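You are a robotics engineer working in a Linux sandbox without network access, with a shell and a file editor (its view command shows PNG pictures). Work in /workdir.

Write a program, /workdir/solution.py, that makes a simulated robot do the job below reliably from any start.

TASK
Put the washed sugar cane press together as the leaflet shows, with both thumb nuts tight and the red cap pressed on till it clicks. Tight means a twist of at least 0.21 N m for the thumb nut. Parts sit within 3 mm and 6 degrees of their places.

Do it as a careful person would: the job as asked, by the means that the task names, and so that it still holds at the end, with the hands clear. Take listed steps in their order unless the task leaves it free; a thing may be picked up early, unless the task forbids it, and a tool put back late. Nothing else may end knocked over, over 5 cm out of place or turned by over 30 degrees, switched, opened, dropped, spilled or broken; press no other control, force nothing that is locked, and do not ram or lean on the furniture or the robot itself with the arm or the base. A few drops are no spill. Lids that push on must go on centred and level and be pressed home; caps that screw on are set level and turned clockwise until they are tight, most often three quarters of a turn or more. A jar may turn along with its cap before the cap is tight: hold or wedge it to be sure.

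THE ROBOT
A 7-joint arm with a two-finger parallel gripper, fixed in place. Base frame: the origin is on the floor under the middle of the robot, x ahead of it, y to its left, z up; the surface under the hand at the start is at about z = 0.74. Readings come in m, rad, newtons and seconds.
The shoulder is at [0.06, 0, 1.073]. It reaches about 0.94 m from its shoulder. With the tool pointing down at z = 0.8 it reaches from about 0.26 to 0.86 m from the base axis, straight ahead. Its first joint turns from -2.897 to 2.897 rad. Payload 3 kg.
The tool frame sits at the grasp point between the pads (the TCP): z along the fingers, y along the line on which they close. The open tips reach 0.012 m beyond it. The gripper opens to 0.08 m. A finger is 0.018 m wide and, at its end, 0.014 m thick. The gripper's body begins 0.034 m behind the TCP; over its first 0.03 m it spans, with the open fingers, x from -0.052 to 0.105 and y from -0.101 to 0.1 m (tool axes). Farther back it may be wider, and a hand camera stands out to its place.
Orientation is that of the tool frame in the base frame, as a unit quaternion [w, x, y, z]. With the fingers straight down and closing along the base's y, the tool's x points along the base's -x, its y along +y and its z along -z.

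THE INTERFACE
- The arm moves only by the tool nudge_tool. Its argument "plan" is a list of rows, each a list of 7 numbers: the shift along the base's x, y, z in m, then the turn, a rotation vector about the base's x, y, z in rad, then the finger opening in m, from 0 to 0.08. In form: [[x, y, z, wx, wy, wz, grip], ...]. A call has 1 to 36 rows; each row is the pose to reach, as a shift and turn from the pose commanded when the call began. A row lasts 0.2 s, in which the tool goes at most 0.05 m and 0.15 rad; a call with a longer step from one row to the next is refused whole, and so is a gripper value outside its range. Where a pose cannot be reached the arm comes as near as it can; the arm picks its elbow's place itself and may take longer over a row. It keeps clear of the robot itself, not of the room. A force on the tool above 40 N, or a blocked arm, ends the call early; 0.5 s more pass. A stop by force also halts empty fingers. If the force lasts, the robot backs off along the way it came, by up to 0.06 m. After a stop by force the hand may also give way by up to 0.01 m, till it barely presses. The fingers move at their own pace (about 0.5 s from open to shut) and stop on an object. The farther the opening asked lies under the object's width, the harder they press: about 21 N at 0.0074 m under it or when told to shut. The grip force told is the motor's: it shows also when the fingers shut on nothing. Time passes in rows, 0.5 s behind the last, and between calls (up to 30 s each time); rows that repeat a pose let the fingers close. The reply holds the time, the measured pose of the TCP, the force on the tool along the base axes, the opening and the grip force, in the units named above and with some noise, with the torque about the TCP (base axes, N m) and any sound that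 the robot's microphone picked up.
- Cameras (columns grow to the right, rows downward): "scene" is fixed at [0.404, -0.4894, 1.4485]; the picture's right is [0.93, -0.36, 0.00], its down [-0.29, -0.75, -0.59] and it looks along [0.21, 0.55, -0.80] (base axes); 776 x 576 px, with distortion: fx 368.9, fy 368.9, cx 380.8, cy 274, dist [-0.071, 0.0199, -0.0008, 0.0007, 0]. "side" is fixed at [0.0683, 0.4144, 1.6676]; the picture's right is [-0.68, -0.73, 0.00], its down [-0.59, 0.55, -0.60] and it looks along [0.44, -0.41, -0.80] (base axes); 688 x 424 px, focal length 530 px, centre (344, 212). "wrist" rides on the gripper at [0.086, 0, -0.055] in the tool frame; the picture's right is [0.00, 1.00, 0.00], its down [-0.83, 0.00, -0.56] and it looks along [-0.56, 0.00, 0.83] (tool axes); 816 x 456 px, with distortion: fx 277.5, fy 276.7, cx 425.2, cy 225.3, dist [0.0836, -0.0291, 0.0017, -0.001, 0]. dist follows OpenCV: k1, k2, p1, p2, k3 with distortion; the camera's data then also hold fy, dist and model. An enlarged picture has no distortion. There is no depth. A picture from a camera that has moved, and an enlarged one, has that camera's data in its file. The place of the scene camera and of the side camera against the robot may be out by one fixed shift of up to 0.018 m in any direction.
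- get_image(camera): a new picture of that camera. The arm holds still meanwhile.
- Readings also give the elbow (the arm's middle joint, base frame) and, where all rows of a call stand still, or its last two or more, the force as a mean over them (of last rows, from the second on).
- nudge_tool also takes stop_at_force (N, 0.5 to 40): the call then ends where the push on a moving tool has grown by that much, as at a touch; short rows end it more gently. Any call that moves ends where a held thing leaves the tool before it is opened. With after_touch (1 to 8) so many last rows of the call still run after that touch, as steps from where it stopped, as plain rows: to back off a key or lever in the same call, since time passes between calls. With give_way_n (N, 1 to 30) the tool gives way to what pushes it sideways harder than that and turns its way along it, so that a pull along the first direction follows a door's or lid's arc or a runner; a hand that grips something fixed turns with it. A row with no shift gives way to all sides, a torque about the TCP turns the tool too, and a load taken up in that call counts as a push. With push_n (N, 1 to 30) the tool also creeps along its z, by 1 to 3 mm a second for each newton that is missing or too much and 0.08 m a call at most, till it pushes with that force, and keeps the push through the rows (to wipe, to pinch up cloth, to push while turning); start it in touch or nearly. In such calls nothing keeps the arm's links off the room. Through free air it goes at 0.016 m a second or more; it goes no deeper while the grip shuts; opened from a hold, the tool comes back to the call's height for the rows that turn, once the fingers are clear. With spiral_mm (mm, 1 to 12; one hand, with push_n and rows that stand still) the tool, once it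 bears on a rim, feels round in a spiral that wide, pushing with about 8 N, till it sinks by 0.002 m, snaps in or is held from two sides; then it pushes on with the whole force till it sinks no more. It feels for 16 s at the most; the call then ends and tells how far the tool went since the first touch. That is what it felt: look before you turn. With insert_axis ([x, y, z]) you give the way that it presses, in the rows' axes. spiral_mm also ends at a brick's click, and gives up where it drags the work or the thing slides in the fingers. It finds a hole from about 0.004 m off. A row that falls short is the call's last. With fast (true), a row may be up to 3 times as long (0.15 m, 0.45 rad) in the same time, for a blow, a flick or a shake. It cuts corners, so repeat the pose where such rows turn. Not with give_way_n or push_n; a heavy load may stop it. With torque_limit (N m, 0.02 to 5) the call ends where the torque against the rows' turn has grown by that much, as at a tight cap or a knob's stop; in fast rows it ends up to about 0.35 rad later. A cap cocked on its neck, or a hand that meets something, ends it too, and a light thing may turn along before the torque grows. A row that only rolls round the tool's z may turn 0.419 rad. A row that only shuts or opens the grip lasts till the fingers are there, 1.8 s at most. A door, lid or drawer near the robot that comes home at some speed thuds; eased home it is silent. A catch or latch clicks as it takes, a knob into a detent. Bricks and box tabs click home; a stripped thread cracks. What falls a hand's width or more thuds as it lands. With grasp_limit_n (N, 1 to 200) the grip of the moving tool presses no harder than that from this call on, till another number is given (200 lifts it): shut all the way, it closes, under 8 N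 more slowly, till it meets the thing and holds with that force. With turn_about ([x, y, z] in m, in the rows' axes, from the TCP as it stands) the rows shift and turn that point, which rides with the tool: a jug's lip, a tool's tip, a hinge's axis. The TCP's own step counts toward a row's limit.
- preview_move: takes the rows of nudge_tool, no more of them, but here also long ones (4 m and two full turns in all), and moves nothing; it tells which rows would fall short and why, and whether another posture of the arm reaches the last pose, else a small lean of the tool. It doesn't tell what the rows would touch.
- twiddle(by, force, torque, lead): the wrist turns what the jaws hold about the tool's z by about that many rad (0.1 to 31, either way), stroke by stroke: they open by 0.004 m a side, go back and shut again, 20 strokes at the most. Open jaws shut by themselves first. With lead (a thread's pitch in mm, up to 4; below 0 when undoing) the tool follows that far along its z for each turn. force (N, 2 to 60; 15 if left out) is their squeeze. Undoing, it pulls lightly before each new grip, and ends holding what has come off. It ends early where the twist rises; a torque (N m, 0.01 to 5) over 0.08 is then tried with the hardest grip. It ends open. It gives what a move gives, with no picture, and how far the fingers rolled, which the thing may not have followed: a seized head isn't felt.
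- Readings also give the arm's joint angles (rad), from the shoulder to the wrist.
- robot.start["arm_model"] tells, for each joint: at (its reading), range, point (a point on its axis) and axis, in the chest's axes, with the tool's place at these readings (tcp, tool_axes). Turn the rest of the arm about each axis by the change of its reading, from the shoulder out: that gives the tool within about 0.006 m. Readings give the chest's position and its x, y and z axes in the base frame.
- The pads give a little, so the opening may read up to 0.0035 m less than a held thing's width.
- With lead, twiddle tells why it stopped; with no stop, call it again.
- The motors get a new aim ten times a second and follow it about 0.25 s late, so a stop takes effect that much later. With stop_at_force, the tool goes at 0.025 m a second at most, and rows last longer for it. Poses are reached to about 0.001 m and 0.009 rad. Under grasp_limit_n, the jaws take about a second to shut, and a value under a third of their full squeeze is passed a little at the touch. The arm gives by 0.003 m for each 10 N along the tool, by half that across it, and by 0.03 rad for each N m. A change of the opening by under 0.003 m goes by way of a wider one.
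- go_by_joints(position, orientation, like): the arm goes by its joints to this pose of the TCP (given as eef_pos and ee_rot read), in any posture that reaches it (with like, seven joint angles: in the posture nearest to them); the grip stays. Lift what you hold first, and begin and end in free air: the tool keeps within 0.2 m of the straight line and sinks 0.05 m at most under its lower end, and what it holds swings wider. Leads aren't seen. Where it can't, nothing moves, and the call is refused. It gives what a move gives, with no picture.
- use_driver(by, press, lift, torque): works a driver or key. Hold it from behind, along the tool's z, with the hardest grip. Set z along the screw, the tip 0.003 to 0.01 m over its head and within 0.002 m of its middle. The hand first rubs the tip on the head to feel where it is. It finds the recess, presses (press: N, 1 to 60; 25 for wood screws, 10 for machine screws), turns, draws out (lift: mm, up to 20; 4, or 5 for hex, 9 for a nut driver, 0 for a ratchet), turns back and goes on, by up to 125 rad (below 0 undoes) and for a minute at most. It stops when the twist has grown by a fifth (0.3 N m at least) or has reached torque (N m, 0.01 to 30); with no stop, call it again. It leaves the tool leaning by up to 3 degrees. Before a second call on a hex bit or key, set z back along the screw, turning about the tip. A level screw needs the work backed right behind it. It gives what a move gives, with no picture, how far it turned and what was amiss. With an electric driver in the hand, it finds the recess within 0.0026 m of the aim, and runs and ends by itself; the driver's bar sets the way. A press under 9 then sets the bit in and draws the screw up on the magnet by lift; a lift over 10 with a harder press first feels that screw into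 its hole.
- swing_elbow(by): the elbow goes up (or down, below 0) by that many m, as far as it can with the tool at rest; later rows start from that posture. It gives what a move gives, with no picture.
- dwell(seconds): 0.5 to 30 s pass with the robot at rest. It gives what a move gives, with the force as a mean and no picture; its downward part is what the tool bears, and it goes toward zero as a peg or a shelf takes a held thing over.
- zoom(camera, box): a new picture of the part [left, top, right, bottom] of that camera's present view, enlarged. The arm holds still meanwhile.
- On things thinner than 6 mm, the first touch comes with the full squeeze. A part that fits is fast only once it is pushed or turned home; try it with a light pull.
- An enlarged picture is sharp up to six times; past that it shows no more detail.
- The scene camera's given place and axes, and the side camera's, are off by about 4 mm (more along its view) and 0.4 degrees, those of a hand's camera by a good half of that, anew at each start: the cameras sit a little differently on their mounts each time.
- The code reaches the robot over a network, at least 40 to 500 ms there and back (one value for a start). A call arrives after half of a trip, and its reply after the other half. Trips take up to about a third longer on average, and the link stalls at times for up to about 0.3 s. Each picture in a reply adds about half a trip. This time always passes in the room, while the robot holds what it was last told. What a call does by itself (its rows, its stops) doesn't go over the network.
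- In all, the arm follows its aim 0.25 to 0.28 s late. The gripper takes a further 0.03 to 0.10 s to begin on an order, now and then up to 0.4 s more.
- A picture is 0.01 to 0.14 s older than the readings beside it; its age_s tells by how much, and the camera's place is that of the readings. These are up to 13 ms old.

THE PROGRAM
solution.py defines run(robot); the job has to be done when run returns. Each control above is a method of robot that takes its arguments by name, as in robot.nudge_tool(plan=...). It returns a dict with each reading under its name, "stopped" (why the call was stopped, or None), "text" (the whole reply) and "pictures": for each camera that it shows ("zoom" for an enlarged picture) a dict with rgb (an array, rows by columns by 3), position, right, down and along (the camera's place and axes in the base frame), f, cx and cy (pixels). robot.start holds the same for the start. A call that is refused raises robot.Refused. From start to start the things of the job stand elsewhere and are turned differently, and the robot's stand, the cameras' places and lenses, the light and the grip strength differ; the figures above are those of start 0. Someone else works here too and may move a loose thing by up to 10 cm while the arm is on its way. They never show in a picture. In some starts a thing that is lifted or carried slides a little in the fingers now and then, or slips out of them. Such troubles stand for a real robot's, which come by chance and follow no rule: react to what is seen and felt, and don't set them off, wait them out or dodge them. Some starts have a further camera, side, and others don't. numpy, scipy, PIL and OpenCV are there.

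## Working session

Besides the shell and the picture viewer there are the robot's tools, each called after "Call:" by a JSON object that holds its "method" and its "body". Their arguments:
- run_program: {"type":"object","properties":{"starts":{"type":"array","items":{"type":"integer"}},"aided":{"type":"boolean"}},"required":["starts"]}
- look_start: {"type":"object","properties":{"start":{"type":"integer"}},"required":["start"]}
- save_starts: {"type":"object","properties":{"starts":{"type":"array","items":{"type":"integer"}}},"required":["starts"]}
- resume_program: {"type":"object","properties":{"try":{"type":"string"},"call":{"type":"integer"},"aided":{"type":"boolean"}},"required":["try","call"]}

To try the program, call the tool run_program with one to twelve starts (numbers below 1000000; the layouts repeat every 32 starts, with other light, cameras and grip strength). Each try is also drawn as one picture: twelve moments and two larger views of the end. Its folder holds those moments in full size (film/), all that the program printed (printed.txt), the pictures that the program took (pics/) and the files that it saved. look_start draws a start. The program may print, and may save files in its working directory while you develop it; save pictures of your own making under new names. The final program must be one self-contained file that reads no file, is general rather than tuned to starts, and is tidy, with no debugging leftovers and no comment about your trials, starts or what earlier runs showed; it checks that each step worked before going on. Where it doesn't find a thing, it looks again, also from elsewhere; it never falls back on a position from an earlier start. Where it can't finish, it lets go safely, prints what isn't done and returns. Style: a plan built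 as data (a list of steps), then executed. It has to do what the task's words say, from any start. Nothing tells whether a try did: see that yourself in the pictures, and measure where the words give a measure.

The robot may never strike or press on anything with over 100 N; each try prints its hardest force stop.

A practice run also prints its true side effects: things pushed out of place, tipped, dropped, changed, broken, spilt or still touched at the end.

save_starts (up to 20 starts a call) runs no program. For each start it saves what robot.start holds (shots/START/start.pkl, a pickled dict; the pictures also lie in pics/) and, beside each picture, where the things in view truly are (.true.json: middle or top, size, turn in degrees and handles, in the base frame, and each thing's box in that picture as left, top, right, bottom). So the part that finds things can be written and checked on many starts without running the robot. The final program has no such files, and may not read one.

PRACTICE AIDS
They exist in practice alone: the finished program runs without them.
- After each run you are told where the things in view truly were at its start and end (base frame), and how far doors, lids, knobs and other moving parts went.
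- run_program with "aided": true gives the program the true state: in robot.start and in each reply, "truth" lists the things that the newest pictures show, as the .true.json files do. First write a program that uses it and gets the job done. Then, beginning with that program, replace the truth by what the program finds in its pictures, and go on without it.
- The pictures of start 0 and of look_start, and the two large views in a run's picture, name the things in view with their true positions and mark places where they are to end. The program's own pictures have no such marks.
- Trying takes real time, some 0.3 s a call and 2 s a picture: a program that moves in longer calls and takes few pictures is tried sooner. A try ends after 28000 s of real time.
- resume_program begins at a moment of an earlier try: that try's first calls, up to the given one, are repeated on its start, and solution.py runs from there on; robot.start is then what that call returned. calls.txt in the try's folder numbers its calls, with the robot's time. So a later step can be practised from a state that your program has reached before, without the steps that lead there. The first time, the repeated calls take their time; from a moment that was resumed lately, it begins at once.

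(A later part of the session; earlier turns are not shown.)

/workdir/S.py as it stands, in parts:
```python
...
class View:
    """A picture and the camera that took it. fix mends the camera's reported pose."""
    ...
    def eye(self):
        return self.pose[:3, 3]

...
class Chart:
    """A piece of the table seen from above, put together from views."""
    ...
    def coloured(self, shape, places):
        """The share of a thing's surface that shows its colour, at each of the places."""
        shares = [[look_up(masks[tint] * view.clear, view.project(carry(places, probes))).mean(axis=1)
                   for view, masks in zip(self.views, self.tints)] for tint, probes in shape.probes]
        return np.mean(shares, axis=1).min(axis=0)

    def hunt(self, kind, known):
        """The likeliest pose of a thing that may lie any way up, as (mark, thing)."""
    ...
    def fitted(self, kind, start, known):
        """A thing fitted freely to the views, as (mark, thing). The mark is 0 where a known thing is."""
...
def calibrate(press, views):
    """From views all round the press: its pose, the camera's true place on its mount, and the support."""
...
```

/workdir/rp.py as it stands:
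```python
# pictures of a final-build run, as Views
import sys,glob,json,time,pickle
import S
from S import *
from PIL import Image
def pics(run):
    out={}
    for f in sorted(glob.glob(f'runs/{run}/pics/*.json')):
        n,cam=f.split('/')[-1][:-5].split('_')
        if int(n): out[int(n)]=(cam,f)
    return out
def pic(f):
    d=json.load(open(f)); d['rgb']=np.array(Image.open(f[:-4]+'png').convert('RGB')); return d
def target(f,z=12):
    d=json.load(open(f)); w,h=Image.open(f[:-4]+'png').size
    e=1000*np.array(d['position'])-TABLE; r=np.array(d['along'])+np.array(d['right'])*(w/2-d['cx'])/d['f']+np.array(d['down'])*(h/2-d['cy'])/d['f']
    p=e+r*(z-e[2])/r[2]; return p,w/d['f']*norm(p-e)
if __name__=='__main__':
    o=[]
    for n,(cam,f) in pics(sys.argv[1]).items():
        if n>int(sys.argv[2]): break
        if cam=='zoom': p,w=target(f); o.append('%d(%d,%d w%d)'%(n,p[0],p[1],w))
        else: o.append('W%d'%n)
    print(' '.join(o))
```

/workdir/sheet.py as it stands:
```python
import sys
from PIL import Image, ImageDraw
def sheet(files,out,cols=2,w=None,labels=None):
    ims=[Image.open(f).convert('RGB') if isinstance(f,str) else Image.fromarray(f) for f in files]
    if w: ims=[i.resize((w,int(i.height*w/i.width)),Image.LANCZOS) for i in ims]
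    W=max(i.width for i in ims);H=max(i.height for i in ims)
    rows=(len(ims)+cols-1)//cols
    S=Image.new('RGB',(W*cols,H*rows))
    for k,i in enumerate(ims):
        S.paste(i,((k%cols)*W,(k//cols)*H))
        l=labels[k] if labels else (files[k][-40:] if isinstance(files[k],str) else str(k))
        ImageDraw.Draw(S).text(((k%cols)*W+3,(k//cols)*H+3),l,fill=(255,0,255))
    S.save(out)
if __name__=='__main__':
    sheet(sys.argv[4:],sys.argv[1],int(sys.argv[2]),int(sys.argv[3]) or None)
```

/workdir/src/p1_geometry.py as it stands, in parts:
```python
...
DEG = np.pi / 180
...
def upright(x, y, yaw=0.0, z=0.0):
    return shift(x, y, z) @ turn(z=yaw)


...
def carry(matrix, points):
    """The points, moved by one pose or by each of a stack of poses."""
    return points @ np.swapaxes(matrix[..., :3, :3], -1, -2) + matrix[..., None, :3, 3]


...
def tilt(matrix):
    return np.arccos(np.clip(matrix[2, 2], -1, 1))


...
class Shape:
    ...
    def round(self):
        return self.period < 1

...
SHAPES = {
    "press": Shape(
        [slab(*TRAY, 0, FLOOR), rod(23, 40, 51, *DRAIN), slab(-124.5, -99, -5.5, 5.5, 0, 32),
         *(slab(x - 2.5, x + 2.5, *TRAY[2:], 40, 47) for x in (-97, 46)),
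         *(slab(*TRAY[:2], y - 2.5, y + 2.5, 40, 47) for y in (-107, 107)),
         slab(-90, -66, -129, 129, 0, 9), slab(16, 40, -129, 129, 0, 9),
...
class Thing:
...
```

View /workdir/tmp/a.png

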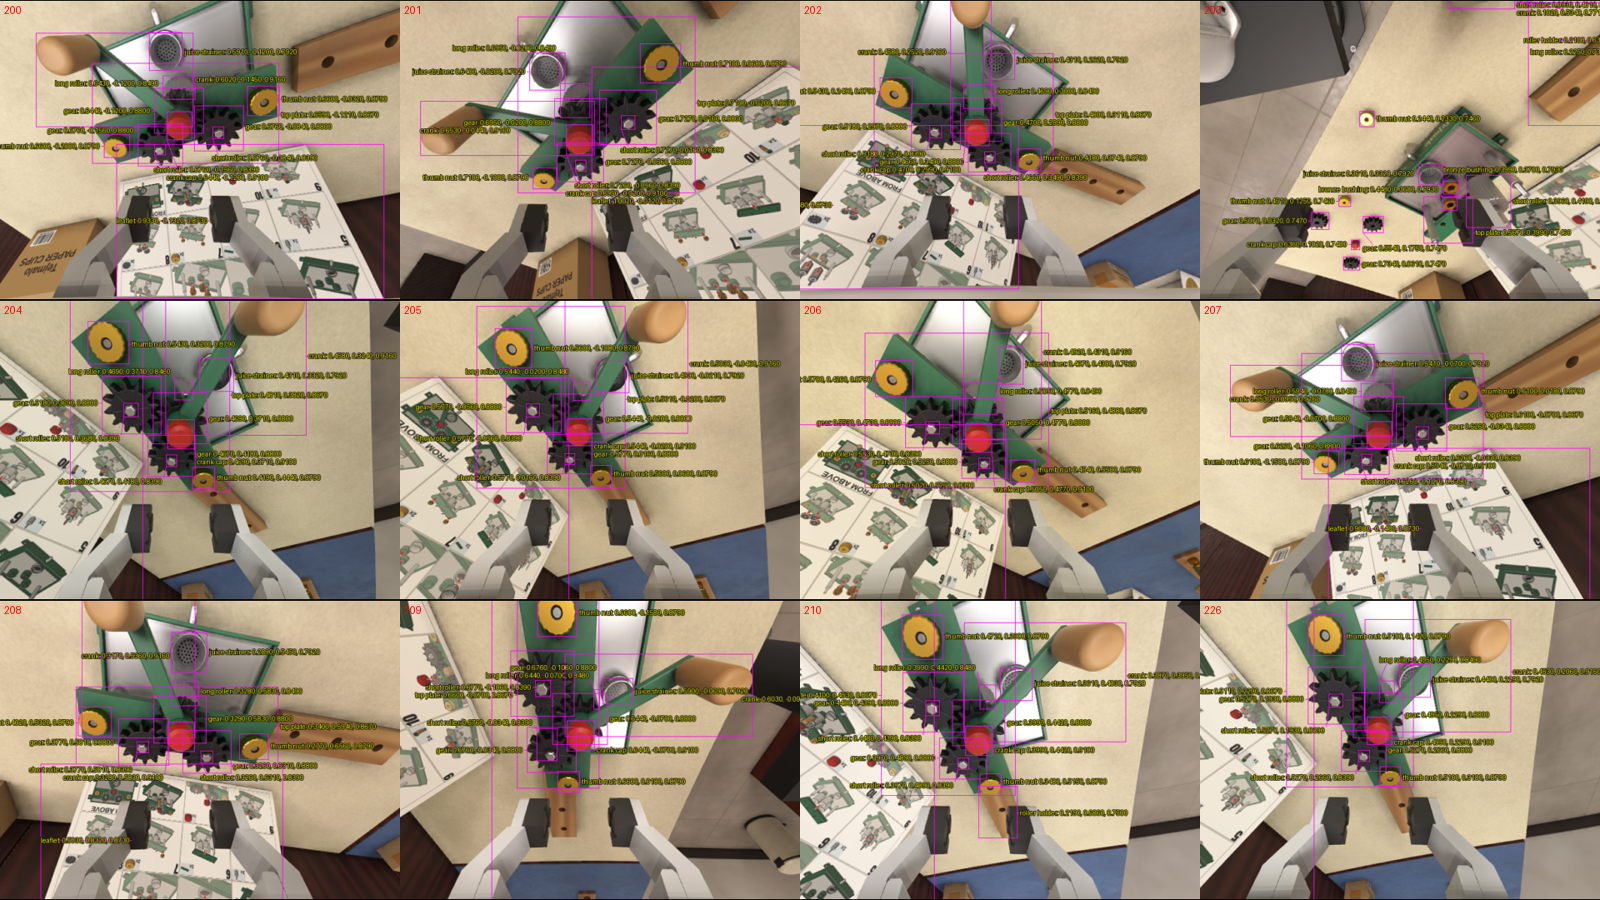

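```bash
cd /workdir && P=runs/031_start203/pics; python3 sheet.py tmp/b.png 6 300 $P/182_zoom.png $P/192_zoom.png $P/194_zoom.png $P/197_zoom.png $P/199_zoom.png $P/225_zoom.png $P/272_zoom.png $P/275_zoom.png $P/277_zoom.png $P/285_zoom.png $P/293_zoom.png $P/295_zoom.png $P/298_zoom.png $P/331_zoom.png $P/339_zoom.png $P/341_zoom.png $P/344_zoom.png $P/373_zoom.png $P/375_zoom.png $P/377_zoom.png $P/438_zoom.png $P/442_zoom.png $P/445_zoom.png; sed -n 1,211p src/p2_vision.py
```

```text
# ---------------------------------------------------------------- pictures and fitting

def look_up(image, pixels):
    grid = np.atleast_2d(pixels[..., 0]).astype(np.float32), np.atleast_2d(pixels[..., 1]).astype(np.float32)
    return cv2.remap(image, *grid, cv2.INTER_LINEAR).reshape(pixels.shape[:-1] + image.shape[2:])


class View:
    """A picture and the camera that took it. fix mends the camera's reported pose."""

    def __init__(self, picture, fix=np.eye(4), opening=None):
        self.rgb = np.asarray(picture["rgb"])
        axes = np.column_stack([picture["right"], picture["down"], picture["along"]])
        self.reported = pose(1000 * np.array(picture["position"]) - TABLE,
                             Rotation.from_matrix(axes).as_matrix())
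        self.pose = self.reported @ fix
        self.focal = np.array([picture["f"], picture.get("fy", picture["f"])], float)
        self.centre = np.array([picture["cx"], picture["cy"]]) - 0.5
        self.lens = np.array(picture.get("dist", np.zeros(5)), float)
        self.size = np.array(self.rgb.shape[1::-1])
        self.grains = {}
        self.clear = np.ones(self.rgb.shape[:2], np.float32)
        for solid in fingers(opening) if opening is not None else ():
            corners = self.project(carry(self.reported @ inv(MOUNT), surface(solid)))
            cv2.fillConvexPoly(self.clear, cv2.convexHull(corners.astype(np.int32)), 0)

    @property
    def eye(self):
        return self.pose[:3, 3]

    def project(self, points):
        seen = (points - self.eye) @ self.pose[:3, :3]
        flat = seen[..., :2] / np.maximum(seen[..., 2:], 1e-3)
        if self.lens.any():
            k1, k2, p1, p2, k3 = self.lens
            x, y = flat[..., 0], flat[..., 1]
            r2 = np.minimum(x * x + y * y, 3.2)
            gain = 1 + r2 * (k1 + r2 * (k2 + r2 * k3))
            flat = np.stack([x * gain + 2 * p1 * x * y + p2 * (r2 + 2 * x * x),
                             y * gain + p1 * (r2 + 2 * y * y) + 2 * p2 * x * y], axis=-1)
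        return np.clip(self.centre + self.focal * flat, -9999, 9999)

    def shows(self, points):
        return look_up(self.clear, self.project(points)) > 0.99

    def scale(self, point):
        """Pixels to the mm at a point."""
        return self.focal[0] / max((point - self.eye) @ self.pose[:3, 2], 20)

    def across(self, place, edges):
        """Where edge points of a thing at that place (or places) show, and the normals there."""
        pixels = self.project(carry(place, edges[:, :3]))
        along = unit(self.project(carry(place, edges[:, :3] + 0.1 * edges[:, 3:])) - pixels)
        return pixels, along[..., ::-1] * (1, -1)

    def slopes(self, blur):
        image = cv2.GaussianBlur(22 * np.sqrt(self.rgb.astype(np.float32) + 10), (0, 0), blur)
        return cv2.Sobel(image, -1, 1, 0) / 8, cv2.Sobel(image, -1, 0, 1) / 8

    @cached_property
    def sharp_slopes(self):
        return self.slopes(0.9)

    def grain(self, blur):
        """The direction of the edges, as the cosine and sine of its double, fading where they are faint."""
        if blur not in self.grains:
            gx, gy = self.slopes(blur)
            xx, xy, yy = ((a * b).sum(axis=2) for a, b in ((gx, gx), (gx, gy), (gy, gy)))
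            self.grains[blur] = np.dstack([xx - yy, 2 * xy]) / (xx + yy + 25 / blur ** 1.4)[..., None]
        return self.grains[blur]

    def agreement(self, places, middle, edges, step):
        """How many of a thing's edge points the picture bears out, at each of places round a middle one."""
        nx, ny = self.across(middle, edges)[1].T
        grain = self.grain(1.5 ** round(np.log(max(1, 0.45 * step * self.scale(middle[:3, 3]))) / np.log(1.5)))
        found = look_up(grain, self.project(carry(places, edges[:, :3])))
        return found[..., 0] @ (nx * nx - ny * ny) + found[..., 1] @ (2 * nx * ny)

    def nearest_edges(self, pixels, normals, reach):
        """How far along its normal each point has an edge of the picture, and if it has one."""
        offsets = np.arange(-np.ceil(2 * reach) - 1, np.ceil(2 * reach) + 2) / 2
        grid = (pixels[:, None] + offsets[:, None] * normals[:, None]).astype(np.float32)
        gx, gy = (cv2.remap(slope, grid, None, cv2.INTER_CUBIC) for slope in self.sharp_slopes)
        nx, ny = normals[:, 0, None, None], normals[:, 1, None, None]
        steep, askew = norm(gx * nx + gy * ny, axis=2), norm(gx * ny - gy * nx, axis=2)
        mid = steep[:, 1:-1]
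        peak = (mid >= steep[:, :-2]) & (mid > steep[:, 2:]) & (mid > 2.2) & (mid > 1.5 * askew[:, 1:-1])
        worth = peak * np.minimum(mid, 25) ** 0.5 * np.exp(-(offsets[1:-1] / reach) ** 2)
        best, rows = worth.argmax(axis=1), np.arange(len(pixels))
        before, at, after = (steep[rows, best + k] for k in range(3))
        fine = np.clip(0.25 * (before - after) / np.minimum(before - 2 * at + after, -1e-6), -0.5, 0.5)
        return offsets[best + 1] + fine, worth.max(axis=1) > 0


def sighted(shape, place, view, screens=()):
    """The edges of a thing that a view shows. screens are (pose, solids) that may hide them."""
    edges = shape.outline((inv(place) @ view.pose)[:3, 3])
    points = carry(place, edges[:, :3])
    clear = view.shows(points)
    for frame, solids in screens:
        back = inv(frame)
        clear &= ~hidden(carry(back, points), (back @ view.pose)[:3, 3], solids, 0.2)
    return edges[clear]


def rank(shape, places, views, step, screens=(), most=1000):
    """How well the views' edges agree with a thing at each of places that lie step apart."""
    marks = np.zeros(len(places))
    changes = np.flatnonzero(np.diff(places[:, :3, :3], axis=0).any(axis=(1, 2)))
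    for members in np.split(np.arange(len(places)), changes + 1):
        middle, weight = pose(places[members, :3, 3].mean(axis=0), places[members[0], :3, :3]), 1e-6
        for view in views:
            edges = sighted(shape, middle, view, screens)
            edges = edges[::len(edges) // most + 1]
            if len(edges) >= 10:
                scale = view.scale(middle[:3, 3])
                marks[members] += scale * view.agreement(places[members], middle, edges, step)
                weight += scale * len(edges)
        marks[members] /= weight
    return marks


def screens_of(things):
    return [(thing.place, thing.shape.solids) for thing in things]


def credit(thing, known, views):
    """How well the views bear out a thing, less what they show of the known things that it would hide."""
    def count(each, view, screens):
        edges = sighted(each.shape, each.place, view, screens_of(screens))
        return (view.agreement(each.place, each.place, edges, 0.5), len(edges)) if len(edges) else (0, 0)

    near = [other for other in known if other.distance(thing.cloud).min() < 25]
    gain, weight = 0.0, 1.0
    for view in views:
        borne_out, in_sight = count(thing, view, known)
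        gain += borne_out - sum(count(other, view, [])[0] - count(other, view, [thing])[0] for other in near)
        weight += max(in_sight, 0.7 * count(thing, view, [])[1], 30)
    return gain / weight


def refine(shape, start, views, slack, reaches, pivot=None, screens=(), mount_slack=(0,) * 6):
    """Fit a thing's edges to the views' edges.

    slack says how far it may shift along and turn about the axes of pivot; mount_slack does the
    same for the camera on its mount. Gives the pose, the share of edges found and the mount's change.
    """
    pivot = start if pivot is None else pivot
    rest = inv(pivot) @ start
    slack = np.array([*slack, *mount_slack], float)
    free = np.flatnonzero(slack)
    state, support = np.zeros(12), 0.0

    def placed(values, view):
        return view.pose @ inv(twist(values[6:])) @ inv(view.pose) @ pivot @ twist(values[:6]) @ rest

    for reach in reaches:
        slopes, misses, hits = [], [], []
        for view in views:
            place = placed(state, view)
            edges = sighted(shape, place, view, screens)
            if len(edges) < 10:
                continue
            scale = view.scale(carry(place, edges[:, :3]).mean(axis=0))
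            pixels, normals = view.across(place, edges)
            miss, hit = view.nearest_edges(pixels, normals, max(1.0, reach * scale))
            moved = np.array([placed(state + 1e-3 * slack * (np.arange(12) == i), view) for i in free])
            change = ((view.project(carry(moved, edges[:, :3])) - pixels) * normals).sum(axis=2).T
            slopes.append(1e3 * change[hit] / scale)
            misses.append(miss[hit] / scale)
            hits.append(hit)
        if sum(map(len, misses)) < 8:
            return start, 0.0, np.eye(4)
        slopes, misses = np.vstack(slopes), np.concatenate(misses)
        support = np.concatenate(hits).mean()
        trust = 40 * len(hits) / len(misses) / 0.2 ** 2
        step = np.zeros(len(free))
        for _ in range(6):
            weights = trust / (1 + ((misses - slopes @ step) / (0.35 * reach)) ** 2)
            step = np.linalg.solve(slopes.T @ (slopes * weights[:, None]) + np.eye(len(free)),
                                   slopes.T @ (weights * misses) - state[free] / slack[free])
        state[free] += step * slack[free]
    return pivot @ twist(state[:6]) @ rest, support, twist(state[6:])


def grid_of(start, pivot, xs=(0,), ys=(0,), zs=(0,), turns=(np.eye(4),)):
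    """The start pose turned about the pivot by each of turns and shifted along the pivot's axes."""
    moves = np.array(np.meshgrid(xs, ys, zs)).reshape(3, -1).T @ pivot[:3, :3].T
    places = np.repeat([pivot @ each @ inv(pivot) @ start for each in turns], len(moves), axis=0)
    places[:, :3, 3] += np.tile(moves, (len(turns), 1))
    return places


def span(reach, step):
    return np.arange(-round(reach / step), round(reach / step) + 1) * step


def best_fit(shape, places, views, step, slack, pivot=None, screens=(), tries=3):
    """Refine the likeliest few of the places; gives the best pose and its share of edges found."""
    marks = rank(shape, places, views, step, screens)
    probes = np.vstack(shape.edges)[::7, :3]
    reaches = (1.3 * step, step, 0.7 * step, 0.5, 0.4, 0.35)
    fits = []
    for _ in range(tries):
        start = places[marks.argmax()]
        about = start if pivot is None else start @ pivot
        fits.append(refine(shape, start, views, slack, reaches, about, screens)[:2])
        marks[norm(carry(places - start, probes), axis=2).max(axis=1) < 1.8 * step] = -1
    return max(fits, key=lambda fit: fit[1])
```

View /workdir/tmp/b.png

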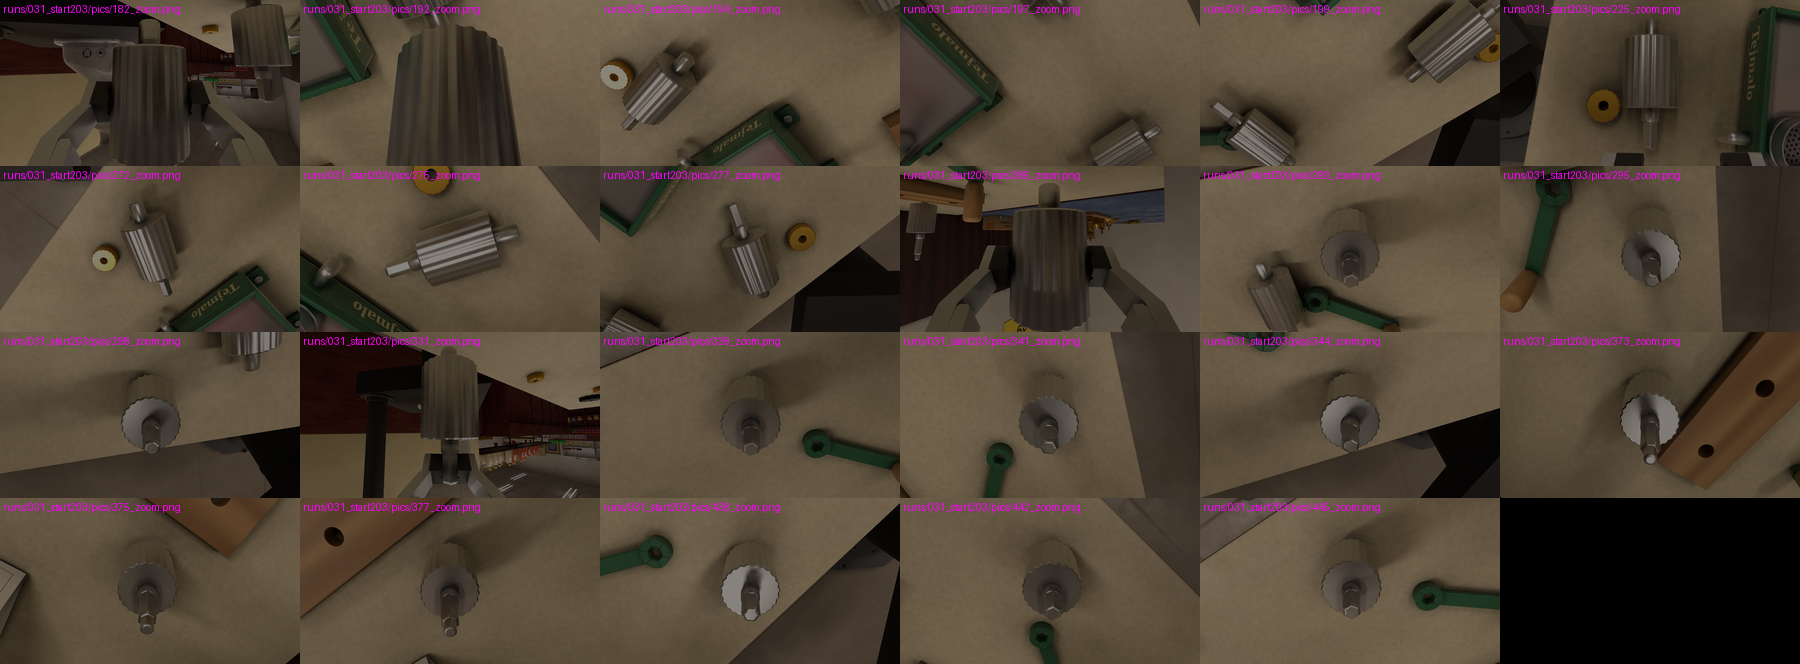

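```bash
cd /workdir && export OMP_NUM_THREADS=1 OPENBLAS_NUM_THREADS=1; cat > tmp/r1.py <<'E'
import sys; sys.path.insert(0,'.')
from rp import *
import time
S.log=lambda *a:None
for n in ('trace_hunt','trace_offer','trace_fit'): setattr(S,n,lambda *a,**k:None)
P=pics('031_start203')
V=lambda n,fix=np.eye(4):View(pic(P[n][1]),fix)
t=time.time()
press,fix,sup=calibrate(upright(410,381,45*DEG),[V(n) for n in (3,6,10,13,17,21)])
print(press[:3,3],sup,time.time()-t)
pickle.dump((press,fix),open('tmp/c203.pkl','wb'))
pr=Thing('press',press,fixed=True)
for ns,xy in (((339,341,344),(93,401)),((438,442,445),(93,401)),((293,295,298),None),((373,375,377),(225,732))):
    views=[V(n,fix) for n in ns]
    if xy is None: xy=np.mean([target(P[n][1],53)[0][:2] for n in ns],axis=0)
    x,y,_=carry(inv(press),np.array([[*xy,0.]]))[0]
    ch=Chart(press,(x-40,x+40,y-40,y+40),views)
    for kind in ('short roller','long roller'):
        sh=SHAPES[kind]
        m,th=ch.hunt(kind,[pr])
        m2,th2=ch.fitted(kind,upright(*xy,0),[pr])
        print(ns,kind,'hunt %.2f'%m,th and th.place[:3,3].round(),th and np.degrees(tilt(th.place)).round(),'| true start %.2f'%m2,th2.place[:3,3].round(),'colour',ch.coloured(sh,th2.place[None]).round(2),'least',sh.least,round(time.time()-t))
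E
python3 tmp/r1.py; grep -n "probes" -A8 src/p1_geometry.py | head -40; grep -n "least" src/*.py
```

```text
[411.26494701 382.8312882    0.        ] 0.8757309941520468 2.0665926933288574
(339, 341, 344) short roller hunt 0.38 [ 94. 402.   0.] 0.0 | true start 0.37 [ 94. 402.   0.] colour [0.51] least 0.43 10
(339, 341, 344) long roller hunt 0.32 [ 94. 402.   0.] 0.0 | true start 0.32 [ 94. 402.   0.] colour [0.63] least 0.43 19
(438, 442, 445) short roller hunt 0.41 [ 94. 402.   0.] 0.0 | true start 0.41 [ 94. 402.   0.] colour [0.53] least 0.43 28
(438, 442, 445) long roller hunt 0.34 [ 94. 402.   0.] 0.0 | true start 0.34 [ 94. 402.   0.] colour [0.66] least 0.43 36
(293, 295, 298) short roller hunt 0.43 [ 21. 471.   0.] 0.0 | true start 0.43 [ 21. 471.  -0.] colour [0.57] least 0.43 45
(293, 295, 298) long roller hunt 0.38 [ 21. 471.   0.] 0.0 | true start 0.37 [ 21. 471.   0.] colour [0.74] least 0.43 54
(373, 375, 377) short roller hunt 0.37 [226. 733.   0.] 0.0 | true start 0.37 [226. 733.   0.] colour [0.49] least 0.43 62
(373, 375, 377) long roller hunt 0.44 [226. 733.   0.] 0.0 | true start 0.43 [226. 733.   0.] colour [0.52] least 0.43 71
223:    def probes(self):
224-        """Its tints, each with a few points inside it that show it."""
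225-        inside = 0.8 * (self.cloud[::len(self.cloud) // 12] - self.middle) + self.middle
226-        return [(tint, points[:, :3]) for tint, points in self.patches] or [(self.tint, inside)]
227-
228-    @cached_property
229-    def core(self):
230-        """The part of it that a close look takes in."""
231-        return self.cloud[abs(self.cloud[:, 0]) < 45]
src/p1_geometry.py:194:    least: float = 0.43       # the share of its edges that a close look has to bear out
src/p1_geometry.py:325:        period=360 * DEG, tint="green", least=0.6, topple=26, steady=0,
src/p1_geometry.py:343:        smooth=(0, 2), period=360 * DEG, tint="green", least=0.5, topple=20, steady=10,
src/p2_vision.py:6:    grid = np.atleast_2d(pixels[..., 0]).astype(np.float32), np.atleast_2d(pixels[..., 1]).astype(np.float32)
src/p3_detect.py:10:            (("bushing", "nut"), "any", 0.42)]    # kinds, colour and least mark; glare may bleach brass
src/p3_detect.py:68:        """The poses at which the marks, turned by one of yaws, cover most and their surroundings least."""
src/p3_detect.py:117:        for family, tint, least in SEARCHES:
src/p3_detect.py:127:                if free and mark > least and len(chosen) < count:
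src/p5_plan.py:95:    def __init__(self, things, shunned=(), least=1.5):
src/p5_plan.py:97:        self.least = least    # the least clearance at which a grip is tried; below 0 as a last resort
src/p5_plan.py:106:        return Room([other for other in self.things if other not in things], self.shunned, self.least)
src/p5_plan.py:129:        return min(self.near(PALM + fingers(opening), tool), arm + LEEWAY * (self.least < 0))
src/p5_plan.py:137:        while room > min(self.least, 0) and tool[2, 3] < 215:
src/p5_plan.py:143:        """A cost that grows as a clearance shrinks to the least one."""
src/p5_plan.py:144:        return 1 / (clearance + 1.5 - self.least)
src/p5_plan.py:182:                if (room := others.admits(tool, opening)) > self.least \
src/p5_plan.py:213:        return Room([*self.things, moved], self.shunned, self.least), moved
src/p5_plan.py:284:        least = others.admits(tool, 0)
src/p5_plan.py:285:        for far in range(15, 261, 15) if least > room.least else ():
src/p5_plan.py:287:            least = min(least, others.near(thing.shape.solids, above(place, 3)) + 1.5)
src/p5_plan.py:288:            if least < room.least or room.inset(thing.shape, place) < inset \
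src/p5_plan.py:289:                    or (least := min(least, others.admits(pose(far * way) @ tool, 0))) < room.least:
src/p5_plan.py:291:            if far > 25 or room.least < 0:
src/p5_plan.py:292:                moves.append((far // 60, cost + 40 * room.squeeze(least) + awkward(tool) - far / 15, tool, place))
src/p5_plan.py:318:    later = Room([seated, *(other for other in room.things if other.fixed)], least=5)
src/p6_job.py:232:        if mark < SHAPES[kind].least:
src/p6_job.py:305:        if support < shape.least:
```

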